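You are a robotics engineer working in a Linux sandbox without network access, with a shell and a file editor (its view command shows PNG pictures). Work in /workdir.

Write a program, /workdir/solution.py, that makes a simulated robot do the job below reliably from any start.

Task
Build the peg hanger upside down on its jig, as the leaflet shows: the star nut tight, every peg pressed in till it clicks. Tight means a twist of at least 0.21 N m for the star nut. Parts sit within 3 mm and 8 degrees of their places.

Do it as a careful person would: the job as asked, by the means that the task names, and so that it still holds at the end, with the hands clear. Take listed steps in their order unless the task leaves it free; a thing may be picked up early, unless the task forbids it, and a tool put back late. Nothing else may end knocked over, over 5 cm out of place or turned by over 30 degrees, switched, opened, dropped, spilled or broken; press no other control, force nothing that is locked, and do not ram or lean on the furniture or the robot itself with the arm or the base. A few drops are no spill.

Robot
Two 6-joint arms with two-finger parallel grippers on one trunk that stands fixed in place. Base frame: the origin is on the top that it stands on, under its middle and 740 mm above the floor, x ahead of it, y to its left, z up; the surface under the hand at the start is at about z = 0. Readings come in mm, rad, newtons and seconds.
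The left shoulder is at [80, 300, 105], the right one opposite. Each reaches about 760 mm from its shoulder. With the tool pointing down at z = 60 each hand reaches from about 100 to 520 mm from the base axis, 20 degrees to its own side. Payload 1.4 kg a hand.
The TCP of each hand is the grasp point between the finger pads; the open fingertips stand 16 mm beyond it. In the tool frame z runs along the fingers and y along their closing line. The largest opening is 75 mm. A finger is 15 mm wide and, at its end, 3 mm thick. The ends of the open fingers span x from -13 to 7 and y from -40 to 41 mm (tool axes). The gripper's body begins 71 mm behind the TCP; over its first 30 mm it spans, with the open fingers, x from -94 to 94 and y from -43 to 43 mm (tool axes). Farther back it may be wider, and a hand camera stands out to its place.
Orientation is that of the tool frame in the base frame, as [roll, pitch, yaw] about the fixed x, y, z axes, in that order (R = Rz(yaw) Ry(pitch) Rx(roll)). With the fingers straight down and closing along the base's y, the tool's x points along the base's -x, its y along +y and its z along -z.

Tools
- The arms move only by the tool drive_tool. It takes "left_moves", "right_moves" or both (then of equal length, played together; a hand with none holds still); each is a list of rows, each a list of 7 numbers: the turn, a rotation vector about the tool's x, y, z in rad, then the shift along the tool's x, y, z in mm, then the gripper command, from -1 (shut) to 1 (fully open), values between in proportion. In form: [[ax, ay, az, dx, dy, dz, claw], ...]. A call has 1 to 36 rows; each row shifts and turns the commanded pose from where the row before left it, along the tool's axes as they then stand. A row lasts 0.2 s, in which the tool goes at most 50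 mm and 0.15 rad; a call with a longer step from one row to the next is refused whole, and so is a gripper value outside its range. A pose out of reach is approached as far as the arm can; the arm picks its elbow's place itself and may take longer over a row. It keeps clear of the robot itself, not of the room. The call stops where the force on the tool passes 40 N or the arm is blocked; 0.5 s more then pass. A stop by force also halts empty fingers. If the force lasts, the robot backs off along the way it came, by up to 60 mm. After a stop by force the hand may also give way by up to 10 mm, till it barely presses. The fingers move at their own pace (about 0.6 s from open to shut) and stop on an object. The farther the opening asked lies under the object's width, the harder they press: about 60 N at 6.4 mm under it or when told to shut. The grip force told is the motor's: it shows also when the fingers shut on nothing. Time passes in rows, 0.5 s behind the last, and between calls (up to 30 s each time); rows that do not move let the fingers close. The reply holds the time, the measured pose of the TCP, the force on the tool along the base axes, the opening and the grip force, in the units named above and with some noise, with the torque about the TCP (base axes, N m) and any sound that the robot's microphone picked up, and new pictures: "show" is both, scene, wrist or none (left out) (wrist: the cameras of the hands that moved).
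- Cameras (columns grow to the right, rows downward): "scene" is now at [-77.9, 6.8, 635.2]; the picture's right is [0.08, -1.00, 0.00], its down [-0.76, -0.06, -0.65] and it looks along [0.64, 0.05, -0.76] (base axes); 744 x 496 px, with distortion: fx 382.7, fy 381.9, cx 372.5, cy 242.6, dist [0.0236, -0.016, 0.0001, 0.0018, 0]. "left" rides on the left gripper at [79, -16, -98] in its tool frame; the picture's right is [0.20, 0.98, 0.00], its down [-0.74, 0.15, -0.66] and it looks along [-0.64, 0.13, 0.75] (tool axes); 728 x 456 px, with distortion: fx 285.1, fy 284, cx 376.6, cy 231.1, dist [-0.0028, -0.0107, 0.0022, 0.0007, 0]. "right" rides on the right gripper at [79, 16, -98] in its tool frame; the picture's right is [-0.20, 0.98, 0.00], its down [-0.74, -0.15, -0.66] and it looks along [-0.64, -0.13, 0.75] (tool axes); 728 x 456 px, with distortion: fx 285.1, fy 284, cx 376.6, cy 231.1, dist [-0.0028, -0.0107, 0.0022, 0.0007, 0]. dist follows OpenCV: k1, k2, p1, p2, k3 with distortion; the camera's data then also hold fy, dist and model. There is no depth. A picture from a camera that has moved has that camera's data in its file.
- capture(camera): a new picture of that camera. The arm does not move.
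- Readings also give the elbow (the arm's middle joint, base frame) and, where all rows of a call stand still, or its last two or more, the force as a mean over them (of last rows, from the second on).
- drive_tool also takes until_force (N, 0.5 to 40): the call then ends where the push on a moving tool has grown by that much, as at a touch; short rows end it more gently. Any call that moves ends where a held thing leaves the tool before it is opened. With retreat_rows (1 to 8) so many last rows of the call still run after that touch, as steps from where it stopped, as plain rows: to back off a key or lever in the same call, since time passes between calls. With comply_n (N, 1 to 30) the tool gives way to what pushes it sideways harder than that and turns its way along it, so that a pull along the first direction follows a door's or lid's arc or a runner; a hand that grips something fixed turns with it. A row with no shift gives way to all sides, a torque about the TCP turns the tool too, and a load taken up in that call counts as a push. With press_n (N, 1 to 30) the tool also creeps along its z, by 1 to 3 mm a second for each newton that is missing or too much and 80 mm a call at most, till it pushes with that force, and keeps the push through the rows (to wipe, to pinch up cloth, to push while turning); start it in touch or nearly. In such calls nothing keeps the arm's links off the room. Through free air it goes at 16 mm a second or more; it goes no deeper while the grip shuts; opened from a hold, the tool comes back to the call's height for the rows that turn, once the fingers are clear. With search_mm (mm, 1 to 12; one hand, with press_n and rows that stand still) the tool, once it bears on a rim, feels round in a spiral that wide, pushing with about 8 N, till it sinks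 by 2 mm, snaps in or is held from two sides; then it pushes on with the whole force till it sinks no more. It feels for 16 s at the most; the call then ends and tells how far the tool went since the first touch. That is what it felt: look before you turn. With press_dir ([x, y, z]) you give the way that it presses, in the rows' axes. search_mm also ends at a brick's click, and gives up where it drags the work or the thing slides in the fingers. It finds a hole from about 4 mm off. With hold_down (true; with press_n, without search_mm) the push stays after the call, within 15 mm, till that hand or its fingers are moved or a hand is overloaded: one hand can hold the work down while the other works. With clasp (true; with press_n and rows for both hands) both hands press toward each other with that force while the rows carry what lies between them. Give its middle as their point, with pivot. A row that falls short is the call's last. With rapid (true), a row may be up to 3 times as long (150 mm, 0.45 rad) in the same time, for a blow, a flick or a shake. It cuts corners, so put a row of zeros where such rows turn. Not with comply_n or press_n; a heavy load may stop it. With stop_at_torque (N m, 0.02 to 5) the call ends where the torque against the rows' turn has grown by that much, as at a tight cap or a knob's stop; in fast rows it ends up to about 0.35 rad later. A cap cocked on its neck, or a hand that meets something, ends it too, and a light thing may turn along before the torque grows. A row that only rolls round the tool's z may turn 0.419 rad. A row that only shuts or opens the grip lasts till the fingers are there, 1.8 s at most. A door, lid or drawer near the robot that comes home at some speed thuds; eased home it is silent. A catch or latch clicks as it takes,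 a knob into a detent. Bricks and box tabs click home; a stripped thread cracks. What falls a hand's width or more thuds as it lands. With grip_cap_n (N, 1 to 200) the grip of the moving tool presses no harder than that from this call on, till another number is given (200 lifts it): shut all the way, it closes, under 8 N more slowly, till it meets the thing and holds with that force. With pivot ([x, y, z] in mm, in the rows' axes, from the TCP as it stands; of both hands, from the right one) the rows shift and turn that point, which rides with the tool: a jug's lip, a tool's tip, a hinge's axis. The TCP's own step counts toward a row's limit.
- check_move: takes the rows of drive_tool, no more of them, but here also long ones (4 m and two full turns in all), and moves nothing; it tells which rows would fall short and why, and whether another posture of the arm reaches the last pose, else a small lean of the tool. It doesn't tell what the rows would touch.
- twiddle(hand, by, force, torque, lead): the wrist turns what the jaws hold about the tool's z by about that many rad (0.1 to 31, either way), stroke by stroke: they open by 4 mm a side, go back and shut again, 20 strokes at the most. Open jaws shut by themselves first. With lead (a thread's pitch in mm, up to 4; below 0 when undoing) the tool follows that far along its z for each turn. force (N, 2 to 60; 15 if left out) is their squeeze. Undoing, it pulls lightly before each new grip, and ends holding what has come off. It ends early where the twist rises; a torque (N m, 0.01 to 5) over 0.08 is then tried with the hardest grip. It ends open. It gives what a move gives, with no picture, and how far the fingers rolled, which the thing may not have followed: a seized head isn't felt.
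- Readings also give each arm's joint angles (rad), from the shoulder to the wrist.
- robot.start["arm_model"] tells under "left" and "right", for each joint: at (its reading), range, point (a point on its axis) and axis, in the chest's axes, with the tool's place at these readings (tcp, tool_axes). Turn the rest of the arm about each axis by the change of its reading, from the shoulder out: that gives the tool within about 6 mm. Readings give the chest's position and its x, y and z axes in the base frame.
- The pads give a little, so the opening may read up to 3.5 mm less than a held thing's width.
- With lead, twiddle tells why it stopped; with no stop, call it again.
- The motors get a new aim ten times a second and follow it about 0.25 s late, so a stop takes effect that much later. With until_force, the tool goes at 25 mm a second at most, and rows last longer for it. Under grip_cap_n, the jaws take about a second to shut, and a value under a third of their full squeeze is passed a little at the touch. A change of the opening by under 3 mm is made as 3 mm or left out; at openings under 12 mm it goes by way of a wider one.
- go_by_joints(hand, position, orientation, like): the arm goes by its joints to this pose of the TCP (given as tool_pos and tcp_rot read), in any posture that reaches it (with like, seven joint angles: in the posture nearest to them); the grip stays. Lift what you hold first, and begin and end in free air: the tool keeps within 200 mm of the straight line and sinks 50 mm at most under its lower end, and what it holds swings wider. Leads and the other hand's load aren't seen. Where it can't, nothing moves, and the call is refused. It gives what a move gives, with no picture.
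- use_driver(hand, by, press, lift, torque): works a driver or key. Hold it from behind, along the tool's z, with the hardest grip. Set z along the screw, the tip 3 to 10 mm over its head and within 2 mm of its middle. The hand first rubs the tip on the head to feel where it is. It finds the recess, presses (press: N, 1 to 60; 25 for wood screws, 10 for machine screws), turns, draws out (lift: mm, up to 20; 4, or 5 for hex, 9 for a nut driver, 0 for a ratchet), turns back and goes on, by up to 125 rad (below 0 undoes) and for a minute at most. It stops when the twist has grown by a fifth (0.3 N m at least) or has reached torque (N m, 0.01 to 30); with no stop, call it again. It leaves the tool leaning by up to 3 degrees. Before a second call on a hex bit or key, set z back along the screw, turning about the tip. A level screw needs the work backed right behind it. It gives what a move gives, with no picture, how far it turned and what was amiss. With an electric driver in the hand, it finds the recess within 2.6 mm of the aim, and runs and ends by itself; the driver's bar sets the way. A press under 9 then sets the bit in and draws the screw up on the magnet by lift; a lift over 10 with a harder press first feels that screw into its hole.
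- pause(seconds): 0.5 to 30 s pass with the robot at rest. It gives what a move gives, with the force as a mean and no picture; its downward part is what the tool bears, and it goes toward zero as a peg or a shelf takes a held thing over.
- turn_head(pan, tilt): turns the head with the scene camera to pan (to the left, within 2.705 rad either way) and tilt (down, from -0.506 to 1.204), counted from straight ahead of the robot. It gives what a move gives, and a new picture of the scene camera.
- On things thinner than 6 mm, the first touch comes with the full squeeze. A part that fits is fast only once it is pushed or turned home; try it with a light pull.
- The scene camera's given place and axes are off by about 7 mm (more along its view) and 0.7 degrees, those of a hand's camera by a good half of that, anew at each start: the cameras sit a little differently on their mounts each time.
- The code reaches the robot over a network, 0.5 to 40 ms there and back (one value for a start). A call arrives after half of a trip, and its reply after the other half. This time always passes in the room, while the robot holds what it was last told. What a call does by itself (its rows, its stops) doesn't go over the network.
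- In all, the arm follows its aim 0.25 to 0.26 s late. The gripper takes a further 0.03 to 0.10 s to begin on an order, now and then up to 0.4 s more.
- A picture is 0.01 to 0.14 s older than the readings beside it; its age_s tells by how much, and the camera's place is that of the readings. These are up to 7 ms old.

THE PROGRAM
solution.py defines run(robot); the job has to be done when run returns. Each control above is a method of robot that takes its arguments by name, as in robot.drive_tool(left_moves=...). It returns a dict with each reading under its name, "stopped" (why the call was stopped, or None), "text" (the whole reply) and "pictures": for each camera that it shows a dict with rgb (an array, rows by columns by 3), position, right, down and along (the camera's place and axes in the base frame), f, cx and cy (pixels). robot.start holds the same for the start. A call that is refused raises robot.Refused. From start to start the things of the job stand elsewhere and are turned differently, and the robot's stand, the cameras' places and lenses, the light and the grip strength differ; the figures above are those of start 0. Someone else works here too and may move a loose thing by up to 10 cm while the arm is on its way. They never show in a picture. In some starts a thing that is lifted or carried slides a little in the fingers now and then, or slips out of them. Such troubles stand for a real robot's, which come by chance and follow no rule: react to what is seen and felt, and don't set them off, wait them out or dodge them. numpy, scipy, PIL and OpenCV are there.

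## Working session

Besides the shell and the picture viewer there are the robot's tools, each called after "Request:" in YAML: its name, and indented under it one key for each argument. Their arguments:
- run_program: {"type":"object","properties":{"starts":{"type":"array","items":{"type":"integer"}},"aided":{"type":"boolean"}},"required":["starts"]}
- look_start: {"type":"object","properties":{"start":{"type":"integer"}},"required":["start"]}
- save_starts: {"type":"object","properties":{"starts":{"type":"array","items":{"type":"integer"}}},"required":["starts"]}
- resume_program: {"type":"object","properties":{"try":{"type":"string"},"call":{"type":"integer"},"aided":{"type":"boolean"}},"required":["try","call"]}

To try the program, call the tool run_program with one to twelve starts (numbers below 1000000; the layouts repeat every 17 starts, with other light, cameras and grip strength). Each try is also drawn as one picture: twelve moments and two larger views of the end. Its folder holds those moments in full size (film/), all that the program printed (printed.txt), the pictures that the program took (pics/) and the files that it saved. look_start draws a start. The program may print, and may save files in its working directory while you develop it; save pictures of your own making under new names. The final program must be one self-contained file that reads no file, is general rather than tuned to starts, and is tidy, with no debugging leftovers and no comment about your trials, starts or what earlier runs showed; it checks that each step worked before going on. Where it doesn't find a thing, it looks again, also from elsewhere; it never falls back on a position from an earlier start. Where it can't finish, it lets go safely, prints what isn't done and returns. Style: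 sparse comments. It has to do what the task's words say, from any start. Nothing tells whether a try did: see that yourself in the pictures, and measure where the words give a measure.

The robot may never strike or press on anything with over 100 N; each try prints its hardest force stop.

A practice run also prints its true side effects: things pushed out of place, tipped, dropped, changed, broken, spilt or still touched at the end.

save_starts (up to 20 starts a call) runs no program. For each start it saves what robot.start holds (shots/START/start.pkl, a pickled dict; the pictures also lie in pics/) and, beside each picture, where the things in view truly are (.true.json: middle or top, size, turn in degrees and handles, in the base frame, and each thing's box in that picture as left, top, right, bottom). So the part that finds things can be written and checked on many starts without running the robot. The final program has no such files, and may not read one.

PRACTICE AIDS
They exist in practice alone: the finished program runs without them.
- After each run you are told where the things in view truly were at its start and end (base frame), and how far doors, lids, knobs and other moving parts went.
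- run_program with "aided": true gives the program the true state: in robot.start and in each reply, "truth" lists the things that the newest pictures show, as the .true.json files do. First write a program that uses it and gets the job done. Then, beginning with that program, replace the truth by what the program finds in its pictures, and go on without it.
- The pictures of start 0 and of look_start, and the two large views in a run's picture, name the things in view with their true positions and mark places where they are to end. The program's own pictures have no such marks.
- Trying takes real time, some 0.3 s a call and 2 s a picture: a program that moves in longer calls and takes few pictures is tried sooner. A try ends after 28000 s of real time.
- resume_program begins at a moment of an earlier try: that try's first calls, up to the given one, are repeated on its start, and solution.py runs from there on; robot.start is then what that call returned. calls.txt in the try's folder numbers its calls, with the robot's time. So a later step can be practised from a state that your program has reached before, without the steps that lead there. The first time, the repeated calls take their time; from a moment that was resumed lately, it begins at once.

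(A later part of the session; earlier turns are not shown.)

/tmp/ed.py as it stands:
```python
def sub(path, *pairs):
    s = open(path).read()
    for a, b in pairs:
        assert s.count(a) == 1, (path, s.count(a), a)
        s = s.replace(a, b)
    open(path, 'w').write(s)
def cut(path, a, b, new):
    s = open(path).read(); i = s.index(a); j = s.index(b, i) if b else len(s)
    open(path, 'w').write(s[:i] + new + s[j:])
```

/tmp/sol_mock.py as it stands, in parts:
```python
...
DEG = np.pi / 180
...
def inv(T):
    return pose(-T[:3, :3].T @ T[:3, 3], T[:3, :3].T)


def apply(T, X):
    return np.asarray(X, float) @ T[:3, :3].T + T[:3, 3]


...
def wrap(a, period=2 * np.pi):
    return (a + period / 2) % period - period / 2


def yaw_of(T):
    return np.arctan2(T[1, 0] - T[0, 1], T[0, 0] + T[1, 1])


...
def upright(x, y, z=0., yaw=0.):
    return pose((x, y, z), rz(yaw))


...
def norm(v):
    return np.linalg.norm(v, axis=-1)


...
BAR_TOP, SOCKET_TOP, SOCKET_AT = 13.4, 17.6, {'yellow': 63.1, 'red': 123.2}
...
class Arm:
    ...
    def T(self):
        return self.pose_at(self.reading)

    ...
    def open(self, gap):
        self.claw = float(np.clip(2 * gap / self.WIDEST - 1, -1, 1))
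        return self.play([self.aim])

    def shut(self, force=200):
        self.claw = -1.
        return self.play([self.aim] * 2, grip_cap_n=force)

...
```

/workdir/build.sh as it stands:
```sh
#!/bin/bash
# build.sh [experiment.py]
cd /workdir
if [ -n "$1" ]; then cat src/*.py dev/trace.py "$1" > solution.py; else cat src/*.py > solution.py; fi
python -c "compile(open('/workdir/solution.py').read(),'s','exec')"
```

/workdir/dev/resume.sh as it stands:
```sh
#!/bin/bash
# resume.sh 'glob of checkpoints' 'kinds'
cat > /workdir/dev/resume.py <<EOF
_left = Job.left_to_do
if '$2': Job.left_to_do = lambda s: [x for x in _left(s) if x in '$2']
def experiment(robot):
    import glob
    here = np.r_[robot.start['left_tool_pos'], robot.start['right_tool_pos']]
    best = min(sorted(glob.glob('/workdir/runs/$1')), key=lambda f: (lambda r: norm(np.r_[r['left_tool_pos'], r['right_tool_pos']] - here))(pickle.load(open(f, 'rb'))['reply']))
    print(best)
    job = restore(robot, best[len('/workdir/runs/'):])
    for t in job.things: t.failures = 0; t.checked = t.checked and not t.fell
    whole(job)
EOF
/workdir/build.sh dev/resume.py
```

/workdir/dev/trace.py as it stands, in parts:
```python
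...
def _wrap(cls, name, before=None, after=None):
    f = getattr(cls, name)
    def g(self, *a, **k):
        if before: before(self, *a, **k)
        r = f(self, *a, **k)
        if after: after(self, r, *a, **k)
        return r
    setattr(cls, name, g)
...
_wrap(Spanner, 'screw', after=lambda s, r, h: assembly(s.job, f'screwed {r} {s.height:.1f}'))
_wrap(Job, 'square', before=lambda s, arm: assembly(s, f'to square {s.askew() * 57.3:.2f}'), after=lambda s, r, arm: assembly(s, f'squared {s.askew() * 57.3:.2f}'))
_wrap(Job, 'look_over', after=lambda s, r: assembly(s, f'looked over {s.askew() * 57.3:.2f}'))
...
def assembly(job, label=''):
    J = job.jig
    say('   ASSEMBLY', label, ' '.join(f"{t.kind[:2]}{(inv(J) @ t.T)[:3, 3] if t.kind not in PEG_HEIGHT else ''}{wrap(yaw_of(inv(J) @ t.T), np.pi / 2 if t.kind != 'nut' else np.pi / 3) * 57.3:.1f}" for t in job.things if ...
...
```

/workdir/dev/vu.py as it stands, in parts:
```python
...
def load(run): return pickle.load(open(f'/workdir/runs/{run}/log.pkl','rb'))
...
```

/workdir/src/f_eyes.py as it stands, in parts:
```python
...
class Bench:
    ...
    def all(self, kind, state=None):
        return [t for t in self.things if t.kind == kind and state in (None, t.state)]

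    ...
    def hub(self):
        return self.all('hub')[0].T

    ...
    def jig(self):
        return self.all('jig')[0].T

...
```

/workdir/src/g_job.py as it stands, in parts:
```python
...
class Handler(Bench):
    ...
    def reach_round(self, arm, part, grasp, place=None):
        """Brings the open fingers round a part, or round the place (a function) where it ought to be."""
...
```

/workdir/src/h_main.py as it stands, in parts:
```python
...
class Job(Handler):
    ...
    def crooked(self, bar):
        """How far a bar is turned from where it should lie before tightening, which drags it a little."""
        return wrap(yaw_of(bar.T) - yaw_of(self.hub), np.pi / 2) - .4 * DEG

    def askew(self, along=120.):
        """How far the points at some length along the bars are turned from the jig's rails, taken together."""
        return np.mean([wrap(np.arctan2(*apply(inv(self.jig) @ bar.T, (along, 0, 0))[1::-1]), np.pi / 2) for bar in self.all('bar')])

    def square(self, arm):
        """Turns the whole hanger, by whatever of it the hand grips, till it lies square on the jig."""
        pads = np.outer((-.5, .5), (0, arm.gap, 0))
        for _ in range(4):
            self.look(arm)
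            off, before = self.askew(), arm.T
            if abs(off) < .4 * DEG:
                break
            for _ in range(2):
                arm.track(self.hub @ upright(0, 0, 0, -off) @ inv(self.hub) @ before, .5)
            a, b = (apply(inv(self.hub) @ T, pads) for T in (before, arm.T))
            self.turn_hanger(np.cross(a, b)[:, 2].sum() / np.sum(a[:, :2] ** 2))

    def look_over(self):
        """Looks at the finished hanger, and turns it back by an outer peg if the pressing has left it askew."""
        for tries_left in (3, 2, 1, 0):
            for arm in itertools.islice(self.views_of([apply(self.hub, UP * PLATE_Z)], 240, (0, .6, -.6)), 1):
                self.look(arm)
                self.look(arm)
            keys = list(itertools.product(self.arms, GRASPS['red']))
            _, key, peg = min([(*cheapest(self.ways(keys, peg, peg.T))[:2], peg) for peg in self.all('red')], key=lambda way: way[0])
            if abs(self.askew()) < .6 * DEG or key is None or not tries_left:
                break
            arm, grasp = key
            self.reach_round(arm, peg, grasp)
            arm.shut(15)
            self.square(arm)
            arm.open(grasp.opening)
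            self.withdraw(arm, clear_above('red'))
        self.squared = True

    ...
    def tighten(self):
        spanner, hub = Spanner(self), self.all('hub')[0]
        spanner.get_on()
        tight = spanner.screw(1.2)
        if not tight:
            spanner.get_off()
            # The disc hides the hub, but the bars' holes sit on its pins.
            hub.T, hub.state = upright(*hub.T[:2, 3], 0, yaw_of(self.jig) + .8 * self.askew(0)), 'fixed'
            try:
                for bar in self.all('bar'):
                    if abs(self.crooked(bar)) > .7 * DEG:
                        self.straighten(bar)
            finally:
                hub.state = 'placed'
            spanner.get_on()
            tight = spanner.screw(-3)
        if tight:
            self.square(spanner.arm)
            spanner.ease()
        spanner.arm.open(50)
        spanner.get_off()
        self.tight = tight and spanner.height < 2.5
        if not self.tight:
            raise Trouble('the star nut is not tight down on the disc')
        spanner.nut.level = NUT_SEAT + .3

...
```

View /workdir/runs/048_start253/film.png

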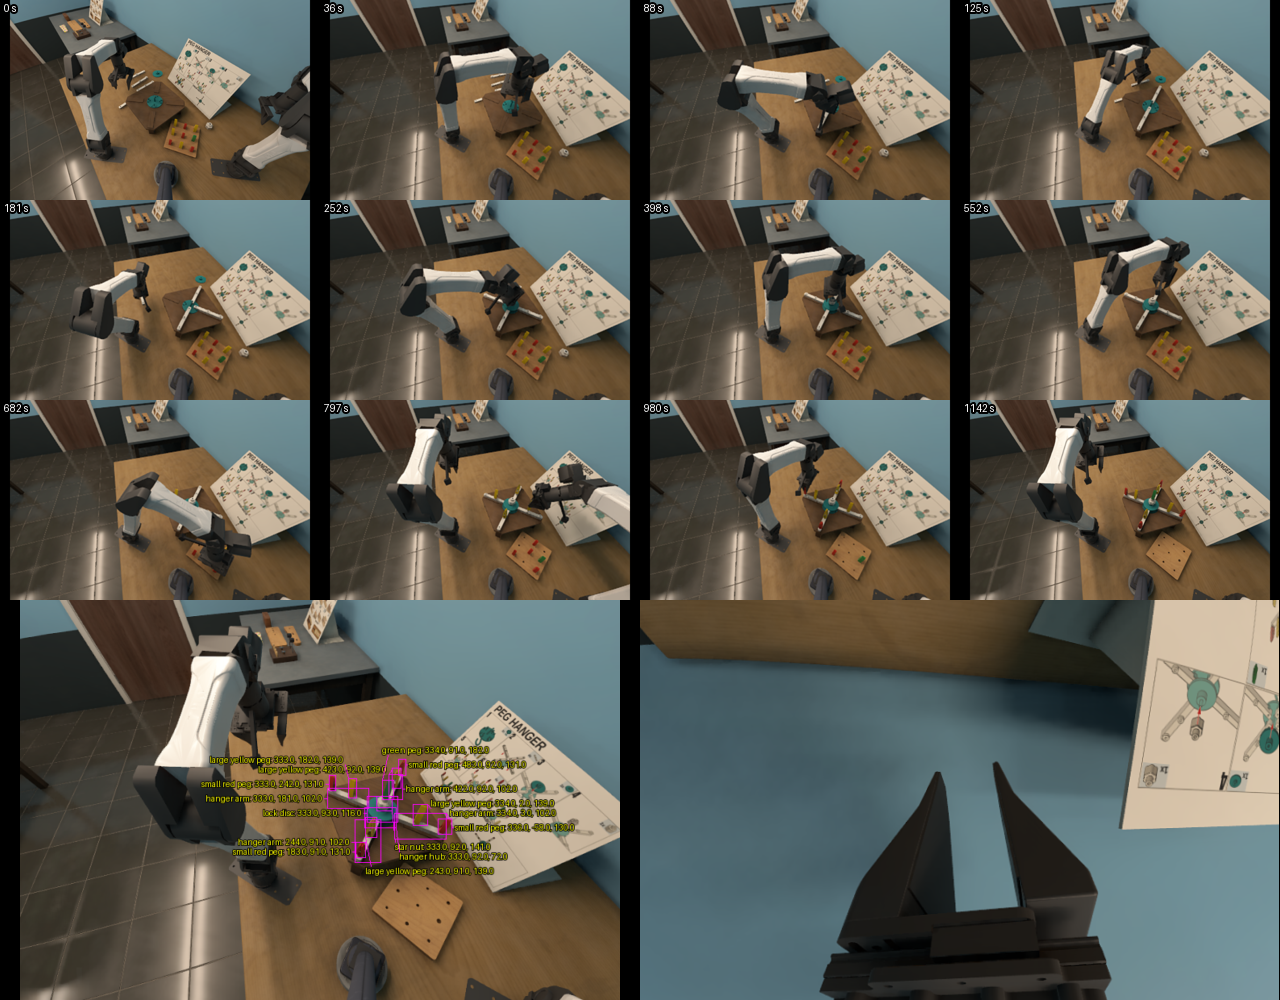

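```bash
cd /workdir && ls runs/048_start253 | grep -v '^cp_' ; ls dev; grep -E "ASSEMBLY|STRAIGHTEN" runs/048_start253/trace.txt | cut -c1-260; echo; grep -E "ASSEMBLY|STRAIGHTEN" runs/046_start237/trace.txt | cut -c1-260
```

```text
calls.pkl
calls.txt
film
film.png
looks.pkl
pics
printed.txt
solution.py
trace.txt
D.json
bars.py
base0.py
bundle.py
crop.py
drift.py
drop.py
e1.py
e10.py
e2.py
e3.py
e4.py
e5.py
e6.py
e7.py
e8.py
e9.py
ev.sh
full.py
jigviews.pkl
kin.py
kin0.py
lay.py
lint.py
mock.py
mocks.sh
models.py
mont.py
p1.py
p2.py
p3.py
pegfit.py
pegt.py
replay.py
resume.py
resume.sh
selfc.py
show.py
solution_036.py
surv.py
tableviews.pkl
tf.sh
tr.sh
trace.py
util.py
views.py
vu.py
[405]    ASSEMBLY screwed False 1.1 hu[-0.1 -0.1  0.0]-3.6 ba[-27.0   2.1  93.9]-0.0 ba[26.2 -2.3 93.8]-0.6 ba[ -1.7 -26.4  93.9]-3.1 di[ -0.2   0.2 107.6]-39.8 nu[ -0.1  -0.6 126.2]-7.6 ba[ 1.9 27.3 93.8]-1.9
[407] STRAIGHTEN bar[303, 93, 94]180 
[419] STRAIGHTEN bar[356, 88, 94]-1 
[437] STRAIGHTEN bar[332, 118, 94]88 
[488]    ASSEMBLY screwed True 0.4 hu[ 0.1 -0.0  0.0]-3.6 ba[-26.7   2.0  93.9]-2.9 ba[26.3 -1.5 93.9]-3.4 ba[ -2.4 -26.3  93.9]-2.7 di[  0.1   0.5 107.6]-39.8 nu[  0.2  -0.5 125.5]-29.1 ba[ 2.0 27.0 93.8]-3.0
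[488]    ASSEMBLY to square -3.24 hu[ 0.1 -0.0  0.0]-3.6 ba[-26.7   2.0  93.9]-2.9 ba[26.3 -1.5 93.9]-3.4 ba[ -2.4 -26.3  93.9]-2.7 di[  0.1   0.5 107.6]-39.8 nu[  0.2  -0.5 125.5]-29.1 ba[ 2.0 27.0 93.8]-3.0
[495]    ASSEMBLY squared -0.25 hu[-0.1  0.3  0.0]-0.7 ba[-26.9   1.1  93.9]0.2 ba[26.5  0.2 93.8]-0.5 ba[ -1.1 -26.1  93.8]0.5 di[ -0.0   1.0 107.5]-36.2 nu[  0.6  -0.4 125.0]-20.6 ba[ 0.5 27.6 93.8]-0.3
[1008]    ASSEMBLY to square 1.28 hu[ 0.6 -0.0  0.0]0.9 ye1.3 ye1.4 ye2.6 ye1.1 re1.3 re1.4 re1.3 re2.4 gr0.7 ba[-27.6   0.2  93.9]1.4 ba[26.7  0.6 93.8]1.1 ba[  0.3 -26.4  93.8]2.5 di[  0.6   1.0 107.4]-36.6 nu[  0.9   0.4 125.6]-18.9 ba[ 0.5 27.4 93.8]1.2
[1015]    ASSEMBLY squared 0.31 hu[ 0.8 -0.3  0.0]-0.1 ye0.3 ye0.6 ye1.7 ye0.1 re0.5 re0.4 re0.3 re1.6 gr5.9 ba[-27.6   0.7  93.9]0.3 ba[26.7 -0.3 93.8]0.4 ba[ -0.1 -26.9  93.8]1.6 di[  0.4   0.4 107.6]-37.6 nu[  1.5  -0.6 125.6]-13.7 ba[ 1.0 27.4 93.8]0.2
[1022]    ASSEMBLY looked over 0.44 hu[ 0.9 -0.5  0.0]-0.1 ye0.4 ye0.6 ye1.6 ye0.3 re0.5 re0.5 re0.5 re1.5 gr-0.1 ba[-27.6   0.1  93.9]0.4 ba[27.1 -0.2 93.9]0.4 ba[  0.2 -26.7  93.9]1.5 di[  1.0   0.5 107.6]-37.6 nu[  1.2  -0.3 125.7]-19.7 ba[ 1.2 26.9 93.8]0.
[1023]    ASSEMBLY end hu[ 0.9 -0.5  0.0]-0.1 ye0.4 ye0.6 ye1.6 ye0.3 re0.5 re0.5 re0.5 re1.5 gr-0.1 ba[-27.6   0.1  93.9]0.4 ba[27.1 -0.2 93.9]0.4 ba[  0.2 -26.7  93.9]1.5 di[  1.0   0.5 107.6]-37.6 nu[  1.2  -0.3 125.7]-19.7 ba[ 1.2 26.9 93.8]0.4

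[481]    ASSEMBLY screwed False 0.9 hu[ 0.2  0.1 -0.0]-3.3 ba[ -1.7 -26.6  93.8]-0.4 ba[ 1.7 26.8 93.8]-4.1 ba[27.1 -0.9 93.8]-2.4 di[  0.5   0.3 107.4]-31.8 nu[ -0.4  -0.1 126.0]-20.5 ba[-27.4   1.5  93.7]-5.7
[483] STRAIGHTEN bar[422, 176, 94]2 
[496] STRAIGHTEN bar[369, 178, 94]178 
[508] STRAIGHTEN bar[395, 150, 94]-94 
[572]    ASSEMBLY screwed True 0.2 hu[ 0.1  0.1 -0.1]-3.6 ba[ -1.4 -27.1  93.7]-2.2 ba[ 1.6 26.7 93.7]-1.9 ba[27.1 -1.3 93.8]-2.1 di[  0.4   0.5 107.5]-31.9 nu[ -0.2  -0.1 125.3]7.8 ba[-26.9   1.5  93.7]-2.1
[572]    ASSEMBLY to square -2.27 hu[ 0.1  0.1 -0.1]-3.6 ba[ -1.4 -27.1  93.7]-2.2 ba[ 1.6 26.7 93.7]-1.9 ba[27.1 -1.3 93.8]-2.1 di[  0.4   0.5 107.5]-31.9 nu[ -0.2  -0.1 125.3]7.8 ba[-26.9   1.5  93.7]-2.1
[582]    ASSEMBLY squared 0.19 hu[ 0.2  0.4 -0.0]-1.4 ba[ -0.6 -28.3  93.8]0.6 ba[ 1.1 27.1 93.9]0.3 ba[27.4 -0.5 93.9]1.0 di[  0.7   0.4 107.6]-28.9 nu[ -0.2  -0.3 125.2]15.9 ba[-26.9   1.0  93.7]0.5
[1071]    ASSEMBLY looked over -0.19 hu[ 0.0  0.0 -0.0]-1.7 ye-0.0 ye0.2 ye0.5 ye-0.3 re0.6 re0.3 re-0.1 re-0.3 gr-4.2 ba[ -0.7 -26.1  93.9]0.1 ba[ 1.3 26.6 93.8]-0.2 ba[27.3 -1.0 93.8]0.5 di[  1.0  -0.4 107.4]-28.9 nu[ -0.3  -0.2 125.8]13.3 ba[-26.2   0.7  93
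[1072]    ASSEMBLY end hu[ 0.0  0.0 -0.0]-1.7 ye-0.0 ye0.2 ye0.5 ye-0.3 re0.6 re0.3 re-0.1 re-0.3 gr-4.2 ba[ -0.7 -26.1  93.9]0.1 ba[ 1.3 26.6 93.8]-0.2 ba[27.3 -1.0 93.8]0.5 di[  1.0  -0.4 107.4]-28.9 nu[ -0.3  -0.2 125.8]13.3 ba[-26.2   0.7  93.7]0.4
```

```bash
cd /workdir && cat > /tmp/m.py <<'E'
import numpy as np,re
# red peg ends as told after the runs; nut xy stands for the hub's xy; hub yaw where told
D={220:((402,163,0),[(404,13),(554,163),(405,312),(254,163)],(404,163),0),221:((320,50,45),[(214,157),(425,158),(215,-56),(427,-54)],(320,51),None),
222:((320,50,45),[(426,155),(212,-55),(424,-56),(214,157)],(319,50),None),223:((320,150,45),[(427,256),(427,45),(214,256),(215,45)],(320,151),0),
225:((320,50,45),[(215,156),(215,-56),(426,157),(426,-55)],(320,50),None),226:((320,-50,45),[(213,-155),(426,55),(425,-156),(214,57)],(319,-50),None),
227:((320,50,45),[(426,156),(216,-57),(428,-55),(215,157)],(321,50),None),228:((320,-50,45),[(426,56),(213,-154),(426,-156),(215,58)],(320,-50),None),
229:((320,50,45),[(426,-55),(424,158),(214,-56),(215,157)],(320,50),None),236:((332,92,0),[(482,92),(183,94),(334,242),(331,-57)],(332,92),-1),
237:((402,163,0),[(403,13),(553,162),(253,164),(403,313)],(403,163),-2),241:((320,-250,45),[(216,-141),(427,-145),(215,-356),(426,-356)],(320,-250),-1),
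243:((320,-50,45),[(212,-154),(426,56),(426,-156),(215,58)],(319,-50),None),247:((320,150,45),[(428,256),(217,257),(426,43),(215,45)],(321,150),-1),
248:((320,50,45),[(427,154),(213,-56),(426,-56),(214,157)],(320,50),None),249:((320,50,45),[(428,154),(214,157),(424,-56),(213,-56)],(320,50),None),
250:((320,-50,45),[(425,58),(215,-156),(428,-154),(214,56)],(320,-49),None),251:((320,50,45),[(425,156),(215,-57),(427,-55),(212,155)],(320,50),None),
252:((320,50,45),[(216,157),(425,-58),(427,154),(214,-56)],(320,50),None),253:((332,92,0),[(336,-58),(483,92),(333,242),(183,91)],(333,92),0),
254:((402,163,0),[(404,13),(553,163),(404,313),(253,163)],(403,163),-1)}
for s,((x,y,a),R,h,dy) in D.items():
    def worst(c,a):
        N=np.array([np.array(c)+150*np.array([np.cos(t),np.sin(t)]) for t in np.radians(a+np.arange(4)*90)])
        return max(np.linalg.norm(N-p,axis=1).min() for p in R)
    import glob
    l=[l for l in open(glob.glob(f'runs/04[68]_start{s}/trace.txt')[0]) if 'ASSEMBLY end' in l][0]
    n=sum('STRAIGHTEN' in l for l in open(glob.glob(f'runs/04[68]_start{s}/trace.txt')[0]))
    print(s,'jig %.1f'%worst((x,y),a),'hubxy %.1f'%worst(h,a),'hub',dy if dy is None else '%d %.1f'%(dy,worst(h,a+dy)),'| est hub',re.findall(r'hu\[.*?\](\S+)',l),'bars',re.findall(r'ba\[.*?\](\S+)',l),n)
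E
python /tmp/m.py
```

```text
220 jig 3.2 hubxy 1.4 hub 0 1.4 | est hub ['-1.3'] bars ['0.5', '-0.3', '-0.2', '0.2'] 3
221 jig 2.3 hubxy 1.4 hub None | est hub ['0.4'] bars ['1.1', '0.1', '0.7', '1.2'] 3
222 jig 2.2 hubxy 1.4 hub None | est hub ['-1.4'] bars ['-0.2', '-1.2', '-0.1', '-0.3'] 4
223 jig 1.5 hubxy 1.4 hub 0 1.4 | est hub ['-0.8'] bars ['0.1', '0.4', '0.3', '0.8'] 3
225 jig 1.1 hubxy 1.1 hub None | est hub ['-0.3'] bars ['0.2', '0.0', '0.4', '0.5'] 3
226 jig 1.4 hubxy 1.4 hub None | est hub ['-0.1'] bars ['-0.3', '0.6', '-0.1', '-0.1'] 4
227 jig 2.3 hubxy 1.4 hub None | est hub ['-1.3'] bars ['-0.1', '0.8', '0.3', '0.7'] 4
228 jig 2.3 hubxy 2.3 hub None | est hub ['0.1'] bars ['0.1', '-0.4', '-0.6', '0.5'] 4
229 jig 2.8 hubxy 2.8 hub None | est hub ['-2.3'] bars ['0.4', '0.4', '0.7', '-0.3'] 4
236 jig 2.2 hubxy 2.2 hub -1 2.6 | est hub ['-1.0'] bars ['0.1', '-0.3', '-0.0', '-0.8'] 4
237 jig 1.4 hubxy 1.0 hub -2 5.2 | est hub ['-1.7'] bars ['0.1', '-0.2', '0.5', '0.4'] 3
241 jig 3.6 hubxy 3.6 hub -1 3.4 | est hub ['-1.8'] bars ['-0.9', '0.7', '0.4', '-0.1'] 4
243 jig 2.8 hubxy 2.8 hub None | est hub ['-0.5'] bars ['-0.7', '0.6', '0.2', '-0.5'] 4
247 jig 3.2 hubxy 2.3 hub -1 2.1 | est hub ['-0.8'] bars ['-0.6', '0.1', '0.0', '-0.6'] 4
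248 jig 2.3 hubxy 2.3 hub None | est hub ['-1.0'] bars ['-0.1', '0.2', '-0.6', '0.9'] 4
249 jig 2.8 hubxy 2.8 hub None | est hub ['-1.1'] bars ['0.1', '-0.9', '0.6', '-0.2'] 4
250 jig 2.8 hubxy 2.2 hub None | est hub ['-0.7'] bars ['1.2', '-0.6', '0.7', '1.2'] 4
251 jig 2.2 hubxy 2.2 hub None | est hub ['-0.4'] bars ['1.2', '0.8', '0.0', '0.8'] 3
252 jig 2.3 hubxy 2.3 hub None | est hub ['-1.1'] bars ['-0.4', '0.2', '-0.2', '-0.1'] 4
253 jig 4.0 hubxy 3.0 hub 0 3.0 | est hub ['-0.1'] bars ['0.4', '0.4', '1.5', '0.4'] 3
254 jig 2.0 hubxy 1.0 hub -1 3.6 | est hub ['-0.7'] bars ['-0.2', '0.5', '0.1', '0.8'] 2
```

```bash
cd /workdir && cat > /tmp/m2.py <<'E'
exec(open('/workdir/dev/vu.py').read())
for pat in sys.argv[1:]:
    rows=[]
    for f in sorted(glob.glob(f'runs/{pat}_*/cp_*_end.pkl')):
        s=pickle.load(open(f,'rb')); T=s['things']
        if sum(t['state']=='placed' for t in T)<16: continue
        J=[t['T'] for t in T if t['kind']=='jig'][0]; H=[t['T'] for t in T if t['kind']=='hub'][0]; B=[inv(J)@t['T'] for t in T if t['kind']=='bar']
        ang=lambda x: np.array([wrap(np.arctan2(*apply(b,(x,0,0))[1::-1]),np.pi/2) for b in B])
        o=ang(123.2)*150; tr=open(os.path.dirname(f)+'/trace.txt').read()
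        rows.append((np.mean([wrap(yaw_of(b),np.pi/2) for b in B])/DEG-wrap(yaw_of(inv(J)@H),np.pi/2)/DEG,(ang(123).mean()-ang(0).mean())/DEG,np.abs(o).max(),np.ptp(o)/2,tr.count('to square')-1))
    R=np.array(rows); print(pat,len(R),'bar-hub %.2f±%.2f tip-pin %.2f±%.2f'%(R[:,0].mean(),R[:,0].std(),R[:,1].mean(),R[:,1].std()),'worst',R[:,2].round(1),'best possible',R[:,3].round(1),'corr',R[:,4].astype(int))
E
python /tmp/m2.py 032 035 046 048
```

```text
032 8 bar-hub 0.51±0.27 tip-pin 1.15±0.21 worst [1.7 0.8 2.2 2.5 3.  1.8 1.3 1.4] best possible [0.7 0.5 2.1 0.8 1.1 0.4 1.1 0.8] corr [1 0 1 0 0 0 0 1]
035 8 bar-hub 1.29±0.79 tip-pin 1.32±0.20 worst [1.4 2.1 1.5 2.2 1.7 2.8 2.  1.9] best possible [0.6 0.8 0.7 1.  1.5 2.2 2.  1.6] corr [1 0 1 1 1 0 1 1]
046 11 bar-hub 1.03±0.79 tip-pin 1.02±0.41 worst [1.3 2.4 2.2 1.  1.  1.6 2.3 2.  2.1 1.8 1.6] best possible [1.1 1.3 0.7 0.7 1.  0.8 1.9 1.3 1.6 1.  0.9] corr [1 0 0 0 0 1 0 1 1 0 0]
048 10 bar-hub 1.01±0.38 tip-pin 1.21±0.29 worst [3.  2.4 3.  2.  2.6 2.9 2.  2.4 3.5 1.7] best possible [1.8 1.7 1.7 1.6 1.8 2.1 0.9 1.2 1.9 1.5] corr [0 1 0 1 1 0 0 1 1 0]
```

```bash
cd /workdir && cat > /tmp/p.py <<'E'
import sys; sys.path.insert(0,'/tmp')
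from ed import *
sub('src/h_main.py',
('''        """How far a bar is turned from where it should lie before tightening, which drags it a little."""
        return wrap(yaw_of(bar.T) - yaw_of(self.hub), np.pi / 2) - .4 * DEG

    def askew(self, along=120.):
        """How far the points at some length along the bars are turned from the jig's rails, taken together."""
        return np.mean([wrap(np.arctan2(*apply(inv(self.jig) @ bar.T, (along, 0, 0))[1::-1]), np.pi / 2) for bar in self.all('bar')])
''','''        return wrap(yaw_of(bar.T) - yaw_of(self.hub), np.pi / 2)

    def bearings(self, along):
        """How far the points at some length along the bars are turned from the jig's rails."""
        return [wrap(np.arctan2(*apply(inv(self.jig) @ bar.T, (along, 0, 0))[1::-1]), np.pi / 2) for bar in self.all('bar')]

    def askew(self):
        outer = self.bearings(SOCKET_AT['red'])
        return (min(outer) + max(outer)) / 2
'''),
('''            if abs(off) < .4 * DEG:''','''            if abs(off) < .3 * DEG:'''),
('''abs(self.askew()) < .6 * DEG''','''abs(self.askew()) < .4 * DEG'''),
('''yaw_of(self.jig) + .8 * self.askew(0))''','''yaw_of(self.jig) + np.mean(self.bearings(0)))'''))
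E
python /tmp/p.py && grep -n "askew(" src/*.py dev/trace.py dev/mock.py | cut -c1-110; ls runs/048_start{241,253}/cp_*square*; dev/resume.sh '048_*/cp_*square.pkl' ''
```

```text
src/h_main.py:271:    def askew(self):
src/h_main.py:280:            off, before = self.askew(), arm.T
src/h_main.py:296:            if abs(self.askew()) < .4 * DEG or key is None or not tries_left:
dev/trace.py:60:_wrap(Job, 'square', before=lambda s, arm: assembly(s, f'to square {s.askew() * 57.3:.2f}'), a
dev/trace.py:61:_wrap(Job, 'look_over', after=lambda s, r: assembly(s, f'looked over {s.askew() * 57.3:.2f}'))
dev/mock.py:64:        s.turn_hanger(2*DEG); s.link.robot.width=10; super().look_over(); s.log.append(f'askew 
runs/048_start241/cp_0948_square.pkl
runs/048_start253/cp_0995_square.pkl
```

Request:
resume_program:
  try: "048_start241"
  call: 948

```text
start 241: the program ran to its end; ended at 1099 s after 20 calls; force stops 0; side effects: none; picture: runs/049_start241/film.png
truly, at the start (base frame, mm): hanger arm middle [319.0, -109.0, 9.0], turned 2.0 degrees; hanger arm middle [334.0, 24.0, 9.0], turned -1.0 degrees; hanger arm middle [334.0, 79.0, 9.0], turned 178.0 degrees; hanger arm middle [308.0, 180.0, 9.0], turned 0.0 degrees; lock disc middle [460.0, -62.0, 9.0], turned -110.0 degrees; large yellow peg middle [253.0, -540.0, 43.0], turned -80.0 degrees; small red peg middle [243.0, -489.0, 34.0], turned -80.0 degrees; large yellow peg middle [295.0, -479.0, 43.0], turned -80.0 degrees; small red peg middle [262.0, -591.0, 34.0], turned -80.0 degrees; large yellow peg middle [346.0, -470.0, 43.0], turned -80.0 degrees; small red peg middle [304.0, -530.0, 34.0], turned -80.0 degrees; large yellow peg middle [364.0, -572.0, 43.0], turned -80.0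 degrees; small red peg middle [355.0, -521.0, 34.0], turned -80.0 degrees; star nut middle [491.0, -453.0, 17.0], turned -107.0 degrees; green peg middle [313.0, -582.0, 39.0], turned -80.0 degrees; peg stand middle [304.0, -530.0, 8.0], turned -80.0 degrees
truly, at the end (base frame, mm): hanger arm middle [257.0, -312.0, 102.0], turned -134.0 degrees; hanger arm middle [383.0, -313.0, 102.0], turned -45.0 degrees; hanger arm middle [258.0, -185.0, 102.0], turned 134.0 degrees; hanger arm middle [384.0, -188.0, 102.0], turned 45.0 degrees; lock disc middle [321.0, -250.0, 116.0], turned -137.0 degrees; large yellow peg middle [384.0, -187.0, 139.0], turned 45.0 degrees; small red peg middle [216.0, -141.0, 131.0], turned -46.0 degrees; large yellow peg middle [258.0, -185.0, 139.0], turned -46.0 degrees; small red peg middle [427.0, -145.0, 131.0], turned 45.0 degrees; large yellow peg middle [257.0, -313.0, 139.0], turned -134.0 degrees; small red peg middle [215.0, -356.0, 130.0], turned -134.0 degrees; large yellow peg middle [383.0, -314.0, 139.0], turned -45.0 degrees; small red peg middle [426.0, -357.0, 131.0], turned -45.0 degrees; star nut middle [320.0, -250.0, 141.0], turned -113.0 degrees; green peg middle [320.0, -250.0, 182.0], turned -47.0 degrees; hanger hub middle [320.0, -250.0, 72.0], turned -46.0 degrees
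/workdir/runs/048_start241/cp_0948_square.pkl
The peg hanger is built.
```

Request:
resume_program:
  try: "048_start253"
  call: 995

```text
start 253: the program ran to its end; ended at 1143 s after 28 calls; force stops 1, the hardest at 40 N; side effects: none; picture: runs/050_start253/film.png
truly, at the start (base frame, mm): hanger arm middle [523.0, 191.0, 9.0], turned -44.0 degrees; hanger arm middle [377.0, 271.0, 9.0], turned -39.0 degrees; hanger arm middle [636.0, 281.0, 9.0], turned 136.0 degrees; hanger arm middle [563.0, 241.0, 9.0], turned -39.0 degrees; lock disc middle [674.0, 125.0, 9.0], turned -131.0 degrees; large yellow peg middle [125.0, -61.0, 43.0], turned -102.0 degrees; small red peg middle [136.0, -10.0, 34.0], turned -102.0 degrees; large yellow peg middle [187.0, -20.0, 43.0], turned -102.0 degrees; small red peg middle [115.0, -112.0, 34.0], turned -102.0 degrees; large yellow peg middle [238.0, -31.0, 43.0], turned -102.0 degrees; small red peg middle [176.0, -71.0, 34.0], turned -102.0 degrees; large yellow peg middle [217.0, -133.0, 43.0], turned -102.0 degrees; small red peg middle [227.0, -82.0, 34.0], turned -102.0 degrees; star nut middle [257.0, -214.0, 17.0], turned -144.0 degrees; green peg middle [166.0, -122.0, 39.0], turned -102.0 degrees; hanger hub middle [332.0, 92.0, 72.0], turned -90.0 degrees
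truly, at the end (base frame, mm): hanger arm middle [421.0, 91.0, 102.0], turned 0.0 degrees; hanger arm middle [333.0, 181.0, 102.0], turned 90.0 degrees; hanger arm middle [244.0, 92.0, 102.0], turned -180.0 degrees; hanger arm middle [333.0, 3.0, 102.0], turned -89.0 degrees; lock disc middle [333.0, 92.0, 116.0], turned -174.0 degrees; large yellow peg middle [422.0, 91.0, 139.0], turned 0.0 degrees; small red peg middle [334.0, -58.0, 130.0], turned -89.0 degrees; large yellow peg middle [333.0, 182.0, 139.0], turned -90.0 degrees; small red peg middle [482.0, 91.0, 131.0], turned -1.0 degrees; large yellow peg middle [333.0, 2.0, 139.0], turned -90.0 degrees; small red peg middle [333.0, 242.0, 131.0], turned -91.0 degrees; large yellow peg middle [243.0, 92.0, 139.0], turned 0.0 degrees; small red peg middle [183.0, 91.0, 131.0], turned -179.0 degrees; star nut middle [333.0, 91.0, 141.0], turned 160.0 degrees; green peg middle [333.0, 91.0, 182.0], turned -91.0 degrees; hanger hub middle [333.0, 91.0, 72.0], turned -90.0 degrees
/workdir/runs/048_start253/cp_0995_square.pkl
The peg hanger is built.
```

```bash
cd /workdir; sed 's/ ye[-0-9. yerg]* ba\[/ ba[/' runs/049_start241/trace.txt | cut -c1-200
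```

```text
[951] look#0 r cam [ 0.0 -0.3 -0.3 -0.0  0.0  0.1] hu:0.62/84 ji:0.74/109 st:0.87/64 ye:0.76/102 ye:0.76/136 ye:0.69/139 ye:0.78/56 re:0.78/69 re:0.79/38 re:0.79/37 gr:0.71/146 ba:0.77/95 ba:0.76/106 
[952] look#1 r cam [-0.1 -0.4  0.2  0.0  0.0 -0.0] hu:0.63/84 ji:0.75/109 st:0.87/64 ye:0.76/102 ye:0.77/138 ye:0.69/140 ye:0.80/56 re:0.79/68 re:0.78/38 re:0.80/39 gr:0.72/147 ba:0.76/96 ba:0.76/107 
[955] look#2 r cam [-0.8 -0.5 -0.3  0.1  0.0 -0.4] hu:0.65/84 ji:0.73/63 ye:0.75/102 ye:0.73/178 ye:0.73/22 re:0.61/59 re:0.68/128 gr:0.78/126 ba:0.71/175 ba:0.77/12 ba:0.61/49 ba:0.81/15 di:0.79/91 n
[957]       track miss [ 0.3 -0.6  0.6  0.1 -0.1 -0.2] lead [-0.1 -0.8 -1.0] F [0.6 3.9 3.0]
[958]       track miss [ 0.4 -0.3  1.0  0.1 -0.1 -0.1] lead [-0.3 -0.5 -1.4] F [-2.1 -0.4 -0.5]
[959]       track miss [-0.1 -0.6 -0.8 -0.2 -0.0 -0.0] lead [-0.6 -0.2 -2.0] F [-1.0  0.6  2.0]
[959]    settle True miss [-0.1 -0.6 -0.8] lag [-1.1  6.4 -0.6  1.8  6.2  4.4]
[960]    . shut 11.5 21.6
[960]    ASSEMBLY to square -0.43 hu[0.5 0.2 0.0]-1.1 ba[ 1.1 26.9 94.0]-0.9 ba[-26.0   0.8  94.0]0.7 ba[27.6 -1.4 93.8]0.4 ba[ -0.5 -27.1  94.0]-0.1 di[  1.4  -1.2 107.4]-36.3 nu[  0.5  -0.4 125.9]23
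[961] look#3 r cam [-0.7  0.0  0.1  0.1 -0.0 -0.3] hu:0.62/90 ji:0.70/70 ye:0.74/92 ye:0.62/210 re:0.57/55 gr:0.82/88 ba:0.70/210 ba:0.57/40 di:0.82/88 nu:0.71/76
[961]    ASSEMBLY squared 0.26 hu[ 0.2  0.4 -0.0]-1.7 ba[ 0.9 27.1 94.0]-0.8 ba[-26.0   0.8  94.0]0.7 ba[27.9 -1.2 93.8]2.5 ba[ -0.5 -27.1  94.0]-0.1 di[  1.6  -1.2 107.3]-36.3 nu[  0.5  -0.2 125.7]21
[966] look#4 r cam [ 0.1 -0.3 -0.5 -0.1  0.3 -0.0] hu:0.66/83 ji:0.75/108 st:0.87/64 ye:0.75/104 ye:0.73/146 ye:0.67/142 ye:0.82/60 re:0.81/67 re:0.79/38 re:0.78/31 gr:0.71/146 ba:0.76/91 ba:0.76/106 
[967] look#5 r cam [-0.1 -0.2  0.0 -0.1  0.0  0.0] hu:0.64/83 ji:0.75/108 st:0.87/64 ye:0.77/102 ye:0.74/144 ye:0.68/142 ye:0.81/60 re:0.81/67 re:0.79/38 re:0.79/31 gr:0.72/146 ba:0.76/91 ba:0.76/104 
[967]    ASSEMBLY looked over -0.38 hu[ 0.5 -0.0  0.0]-1.3 ba[ 1.0 26.6 93.9]-0.9 ba[-25.9   0.8  93.9]0.8 ba[27.6 -1.4 93.8]0.3 ba[ -0.4 -27.2  93.8]0.0 di[  1.1  -0.8 107.6]-36.3 nu[  0.6  -0.0 126.
[968]    ASSEMBLY end hu[ 0.5 -0.0  0.0]-1.3 ba[ 1.0 26.6 93.9]-0.9 ba[-25.9   0.8  93.9]0.8 ba[27.6 -1.4 93.8]0.3 ba[ -0.4 -27.2  93.8]0.0 di[  1.1  -0.8 107.6]-36.3 nu[  0.6  -0.0 126.1]22.2
[968] real 1314
```

```bash
cd /workdir && cat > /tmp/p.py <<'E'
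import sys; sys.path.insert(0,'/tmp')
from ed import *
sub('src/h_main.py',
('''    def bearings(self, along):
        """How far the points at some length along the bars are turned from the jig's rails."""
        return [wrap(np.arctan2(*apply(inv(self.jig) @ bar.T, (along, 0, 0))[1::-1]), np.pi / 2) for bar in self.all('bar')]

    def askew(self):
        outer = self.bearings(SOCKET_AT['red'])
        return (min(outer) + max(outer)) / 2

    def square(self, arm):
        """Turns the whole hanger, by whatever of it the hand grips, till it lies square on the jig."""
''','''    def bearing(self, bar, along=SOCKET_AT['red']):
        """How far a point along a bar is turned from the jig's rail."""
        return wrap(np.arctan2(*apply(inv(self.jig) @ bar.T, (along, 0, 0))[1::-1]), np.pi / 2)

    def askew(self):
        bearings = [self.bearing(bar) for bar in self.all('bar')]
        return (min(bearings) + max(bearings)) / 2

    def square(self, arm, askew):
        """Turns the whole hanger, by whatever of it the hand grips, till the function askew finds it square."""
'''),
('''            off, before = self.askew(), arm.T''','''            off, before = askew(), arm.T'''),
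('''            arm, grasp = key
            self.reach_round(arm, peg, grasp)
            arm.shut(15)
            self.square(arm)
''','''            (arm, grasp), bar = key, peg.base[0]
            wanted = self.bearing(bar) - self.askew()
            self.reach_round(arm, peg, grasp)
            arm.shut(15)
            self.square(arm, lambda: self.bearing(bar) - wanted)
'''),
('''            hub.T, hub.state = upright(*hub.T[:2, 3], 0, yaw_of(self.jig) + np.mean(self.bearings(0))), 'fixed'
''','''            turned = np.mean([self.bearing(bar, 0) for bar in self.all('bar')])
            hub.T, hub.state = upright(*hub.T[:2, 3], 0, yaw_of(self.jig) + turned), 'fixed'
'''),
('''self.square(spanner.arm)''','''self.square(spanner.arm, self.askew)'''))
sub('dev/trace.py',("_wrap(Job, 'square', before=lambda s, arm:","_wrap(Job, 'square', before=lambda s, arm, f:"),("after=lambda s, r, arm: assembly(s, f'squared","after=lambda s, r, arm, f: assembly(s, f'squared"))
E
python /tmp/p.py && dev/mocks.sh /tmp/out 3 16 && cut -c1-40,150-260 /tmp/out; dev/resume.sh '048_*/cp_*square.pkl' ''
```

```text
16 0 ok [402. 163.]  bL-20 bL15 bL45 bL4 gL25 askew 0.01 calls 574 rows 2315 looks 125 cpu 47
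3 0 ok [ 320. -250.]  bR10 bR15 bR35 DRArows 2260 looks 120 cpu 50
```

Request:
resume_program:
  try: "048_start241"
  call: 948

```text
start 241: the program ran to its end; ended at 1101 s after 23 calls; force stops 0; side effects: none; picture: runs/051_start241/film.png
truly, at the start (base frame, mm): hanger arm middle [319.0, -109.0, 9.0], turned 2.0 degrees; hanger arm middle [334.0, 24.0, 9.0], turned -1.0 degrees; hanger arm middle [334.0, 79.0, 9.0], turned 178.0 degrees; hanger arm middle [308.0, 180.0, 9.0], turned 0.0 degrees; lock disc middle [460.0, -62.0, 9.0], turned -110.0 degrees; large yellow peg middle [253.0, -540.0, 43.0], turned -80.0 degrees; small red peg middle [243.0, -489.0, 34.0], turned -80.0 degrees; large yellow peg middle [295.0, -479.0, 43.0], turned -80.0 degrees; small red peg middle [262.0, -591.0, 34.0], turned -80.0 degrees; large yellow peg middle [346.0, -470.0, 43.0], turned -80.0 degrees; small red peg middle [304.0, -530.0, 34.0], turned -80.0 degrees; large yellow peg middle [364.0, -572.0, 43.0], turned -80.0 degrees; small red peg middle [355.0, -521.0, 34.0], turned -80.0 degrees; star nut middle [491.0, -453.0, 17.0], turned -107.0 degrees; green peg middle [313.0, -582.0, 39.0], turned -80.0 degrees; peg stand middle [304.0, -530.0, 8.0], turned -80.0 degrees
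truly, at the end (base frame, mm): hanger arm middle [257.0, -313.0, 102.0], turned -134.0 degrees; hanger arm middle [383.0, -313.0, 102.0], turned -45.0 degrees; hanger arm middle [258.0, -186.0, 102.0], turned 134.0 degrees; hanger arm middle [383.0, -188.0, 102.0], turned 45.0 degrees; lock disc middle [321.0, -250.0, 116.0], turned -137.0 degrees; large yellow peg middle [384.0, -187.0, 139.0], turned 45.0 degrees; small red peg middle [216.0, -142.0, 131.0], turned -45.0 degrees; large yellow peg middle [257.0, -185.0, 139.0], turned -45.0 degrees; small red peg middle [426.0, -145.0, 131.0], turned 46.0 degrees; large yellow peg middle [257.0, -313.0, 139.0], turned -134.0 degrees; small red peg middle [215.0, -356.0, 130.0], turned -134.0 degrees; large yellow peg middle [383.0, -314.0, 139.0], turned -45.0 degrees; small red peg middle [426.0, -356.0, 131.0], turned -44.0 degrees; star nut middle [320.0, -250.0, 141.0], turned -113.0 degrees; green peg middle [320.0, -250.0, 182.0], turned -46.0 degrees; hanger hub middle [320.0, -250.0, 72.0], turned -46.0 degrees
/workdir/runs/048_start241/cp_0948_square.pkl
The peg hanger is built.
```

```bash
cd /workdir && ./build.sh && python dev/lint.py | grep -v "unused local"; sed -n 1,28p solution.py; grep -n -i -E "truth|pickle|open\('|debug|start [0-9]|layout|TODO|print\(" solution.py; grep -n "#" solution.py | grep -v "# ---" | cut -c1-170; md5sum solution.py; python -c "
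for s in (1003,1006,1008,1011,1014,1018,1019,2007,3009,4016,5005,6013): print(s, s%17, end=' | ')"
```

```text
unused globals {'peg_shape', 'grasps_of', 'finger_shape', 'run'}
unused attrs set()
unknown attrs set()
long lines [] lines 2471
"""Builds the peg hanger on its jig. Lengths are in mm, angles in rad, poses are 4 x 4 matrices."""
import copy
import functools
import itertools
import re

import cv2
import numpy as np
from scipy.optimize import linear_sum_assignment
from scipy.spatial import ConvexHull
from scipy.spatial.transform import Rotation

DEG = np.pi / 180
UP = np.array([0., 0, 1])
HANDS = ('left', 'right')


# ---------------------------------------------------------------- geometry

def rx(a):
    c, s = np.cos(a), np.sin(a)
    return np.array([[1, 0, 0], [0, c, -s], [0, s, c]])


def ry(a):
    c, s = np.cos(a), np.sin(a)
    return np.array([[c, 0, s], [0, 1, 0], [-s, 0, c]])

2451:                print('Trying again:', trouble)
2462:                print('While clearing up:', trouble)
2465:        print('Not done: ' + ', '.join(left) if left else 'The peg hanger is built.')
956:                step[:3] = step[:3].round(1)  # the robot takes shifts in tenths of a mm
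1171:    # The fingertips are meant to come close to what the part lies on.
1619:        body.weight = body.weight * np.where((z < 0) & (x < 12), .25, 1)  # in the fingers' shadow
1945:            arm.slide(arm.T @ pose(-20 * UP), 6)  # one finger lies under it
2379:            # The disc hides the hub, but the bars' holes sit on its pins.
a3de3a98a13da446e24eb5c43ececdca  solution.py
1003 0 | 1006 3 | 1008 5 | 1011 8 | 1014 11 | 1018 15 | 1019 16 | 2007 1 | 3009 0 | 4016 4 | 5005 7 | 6013 12 | 
```

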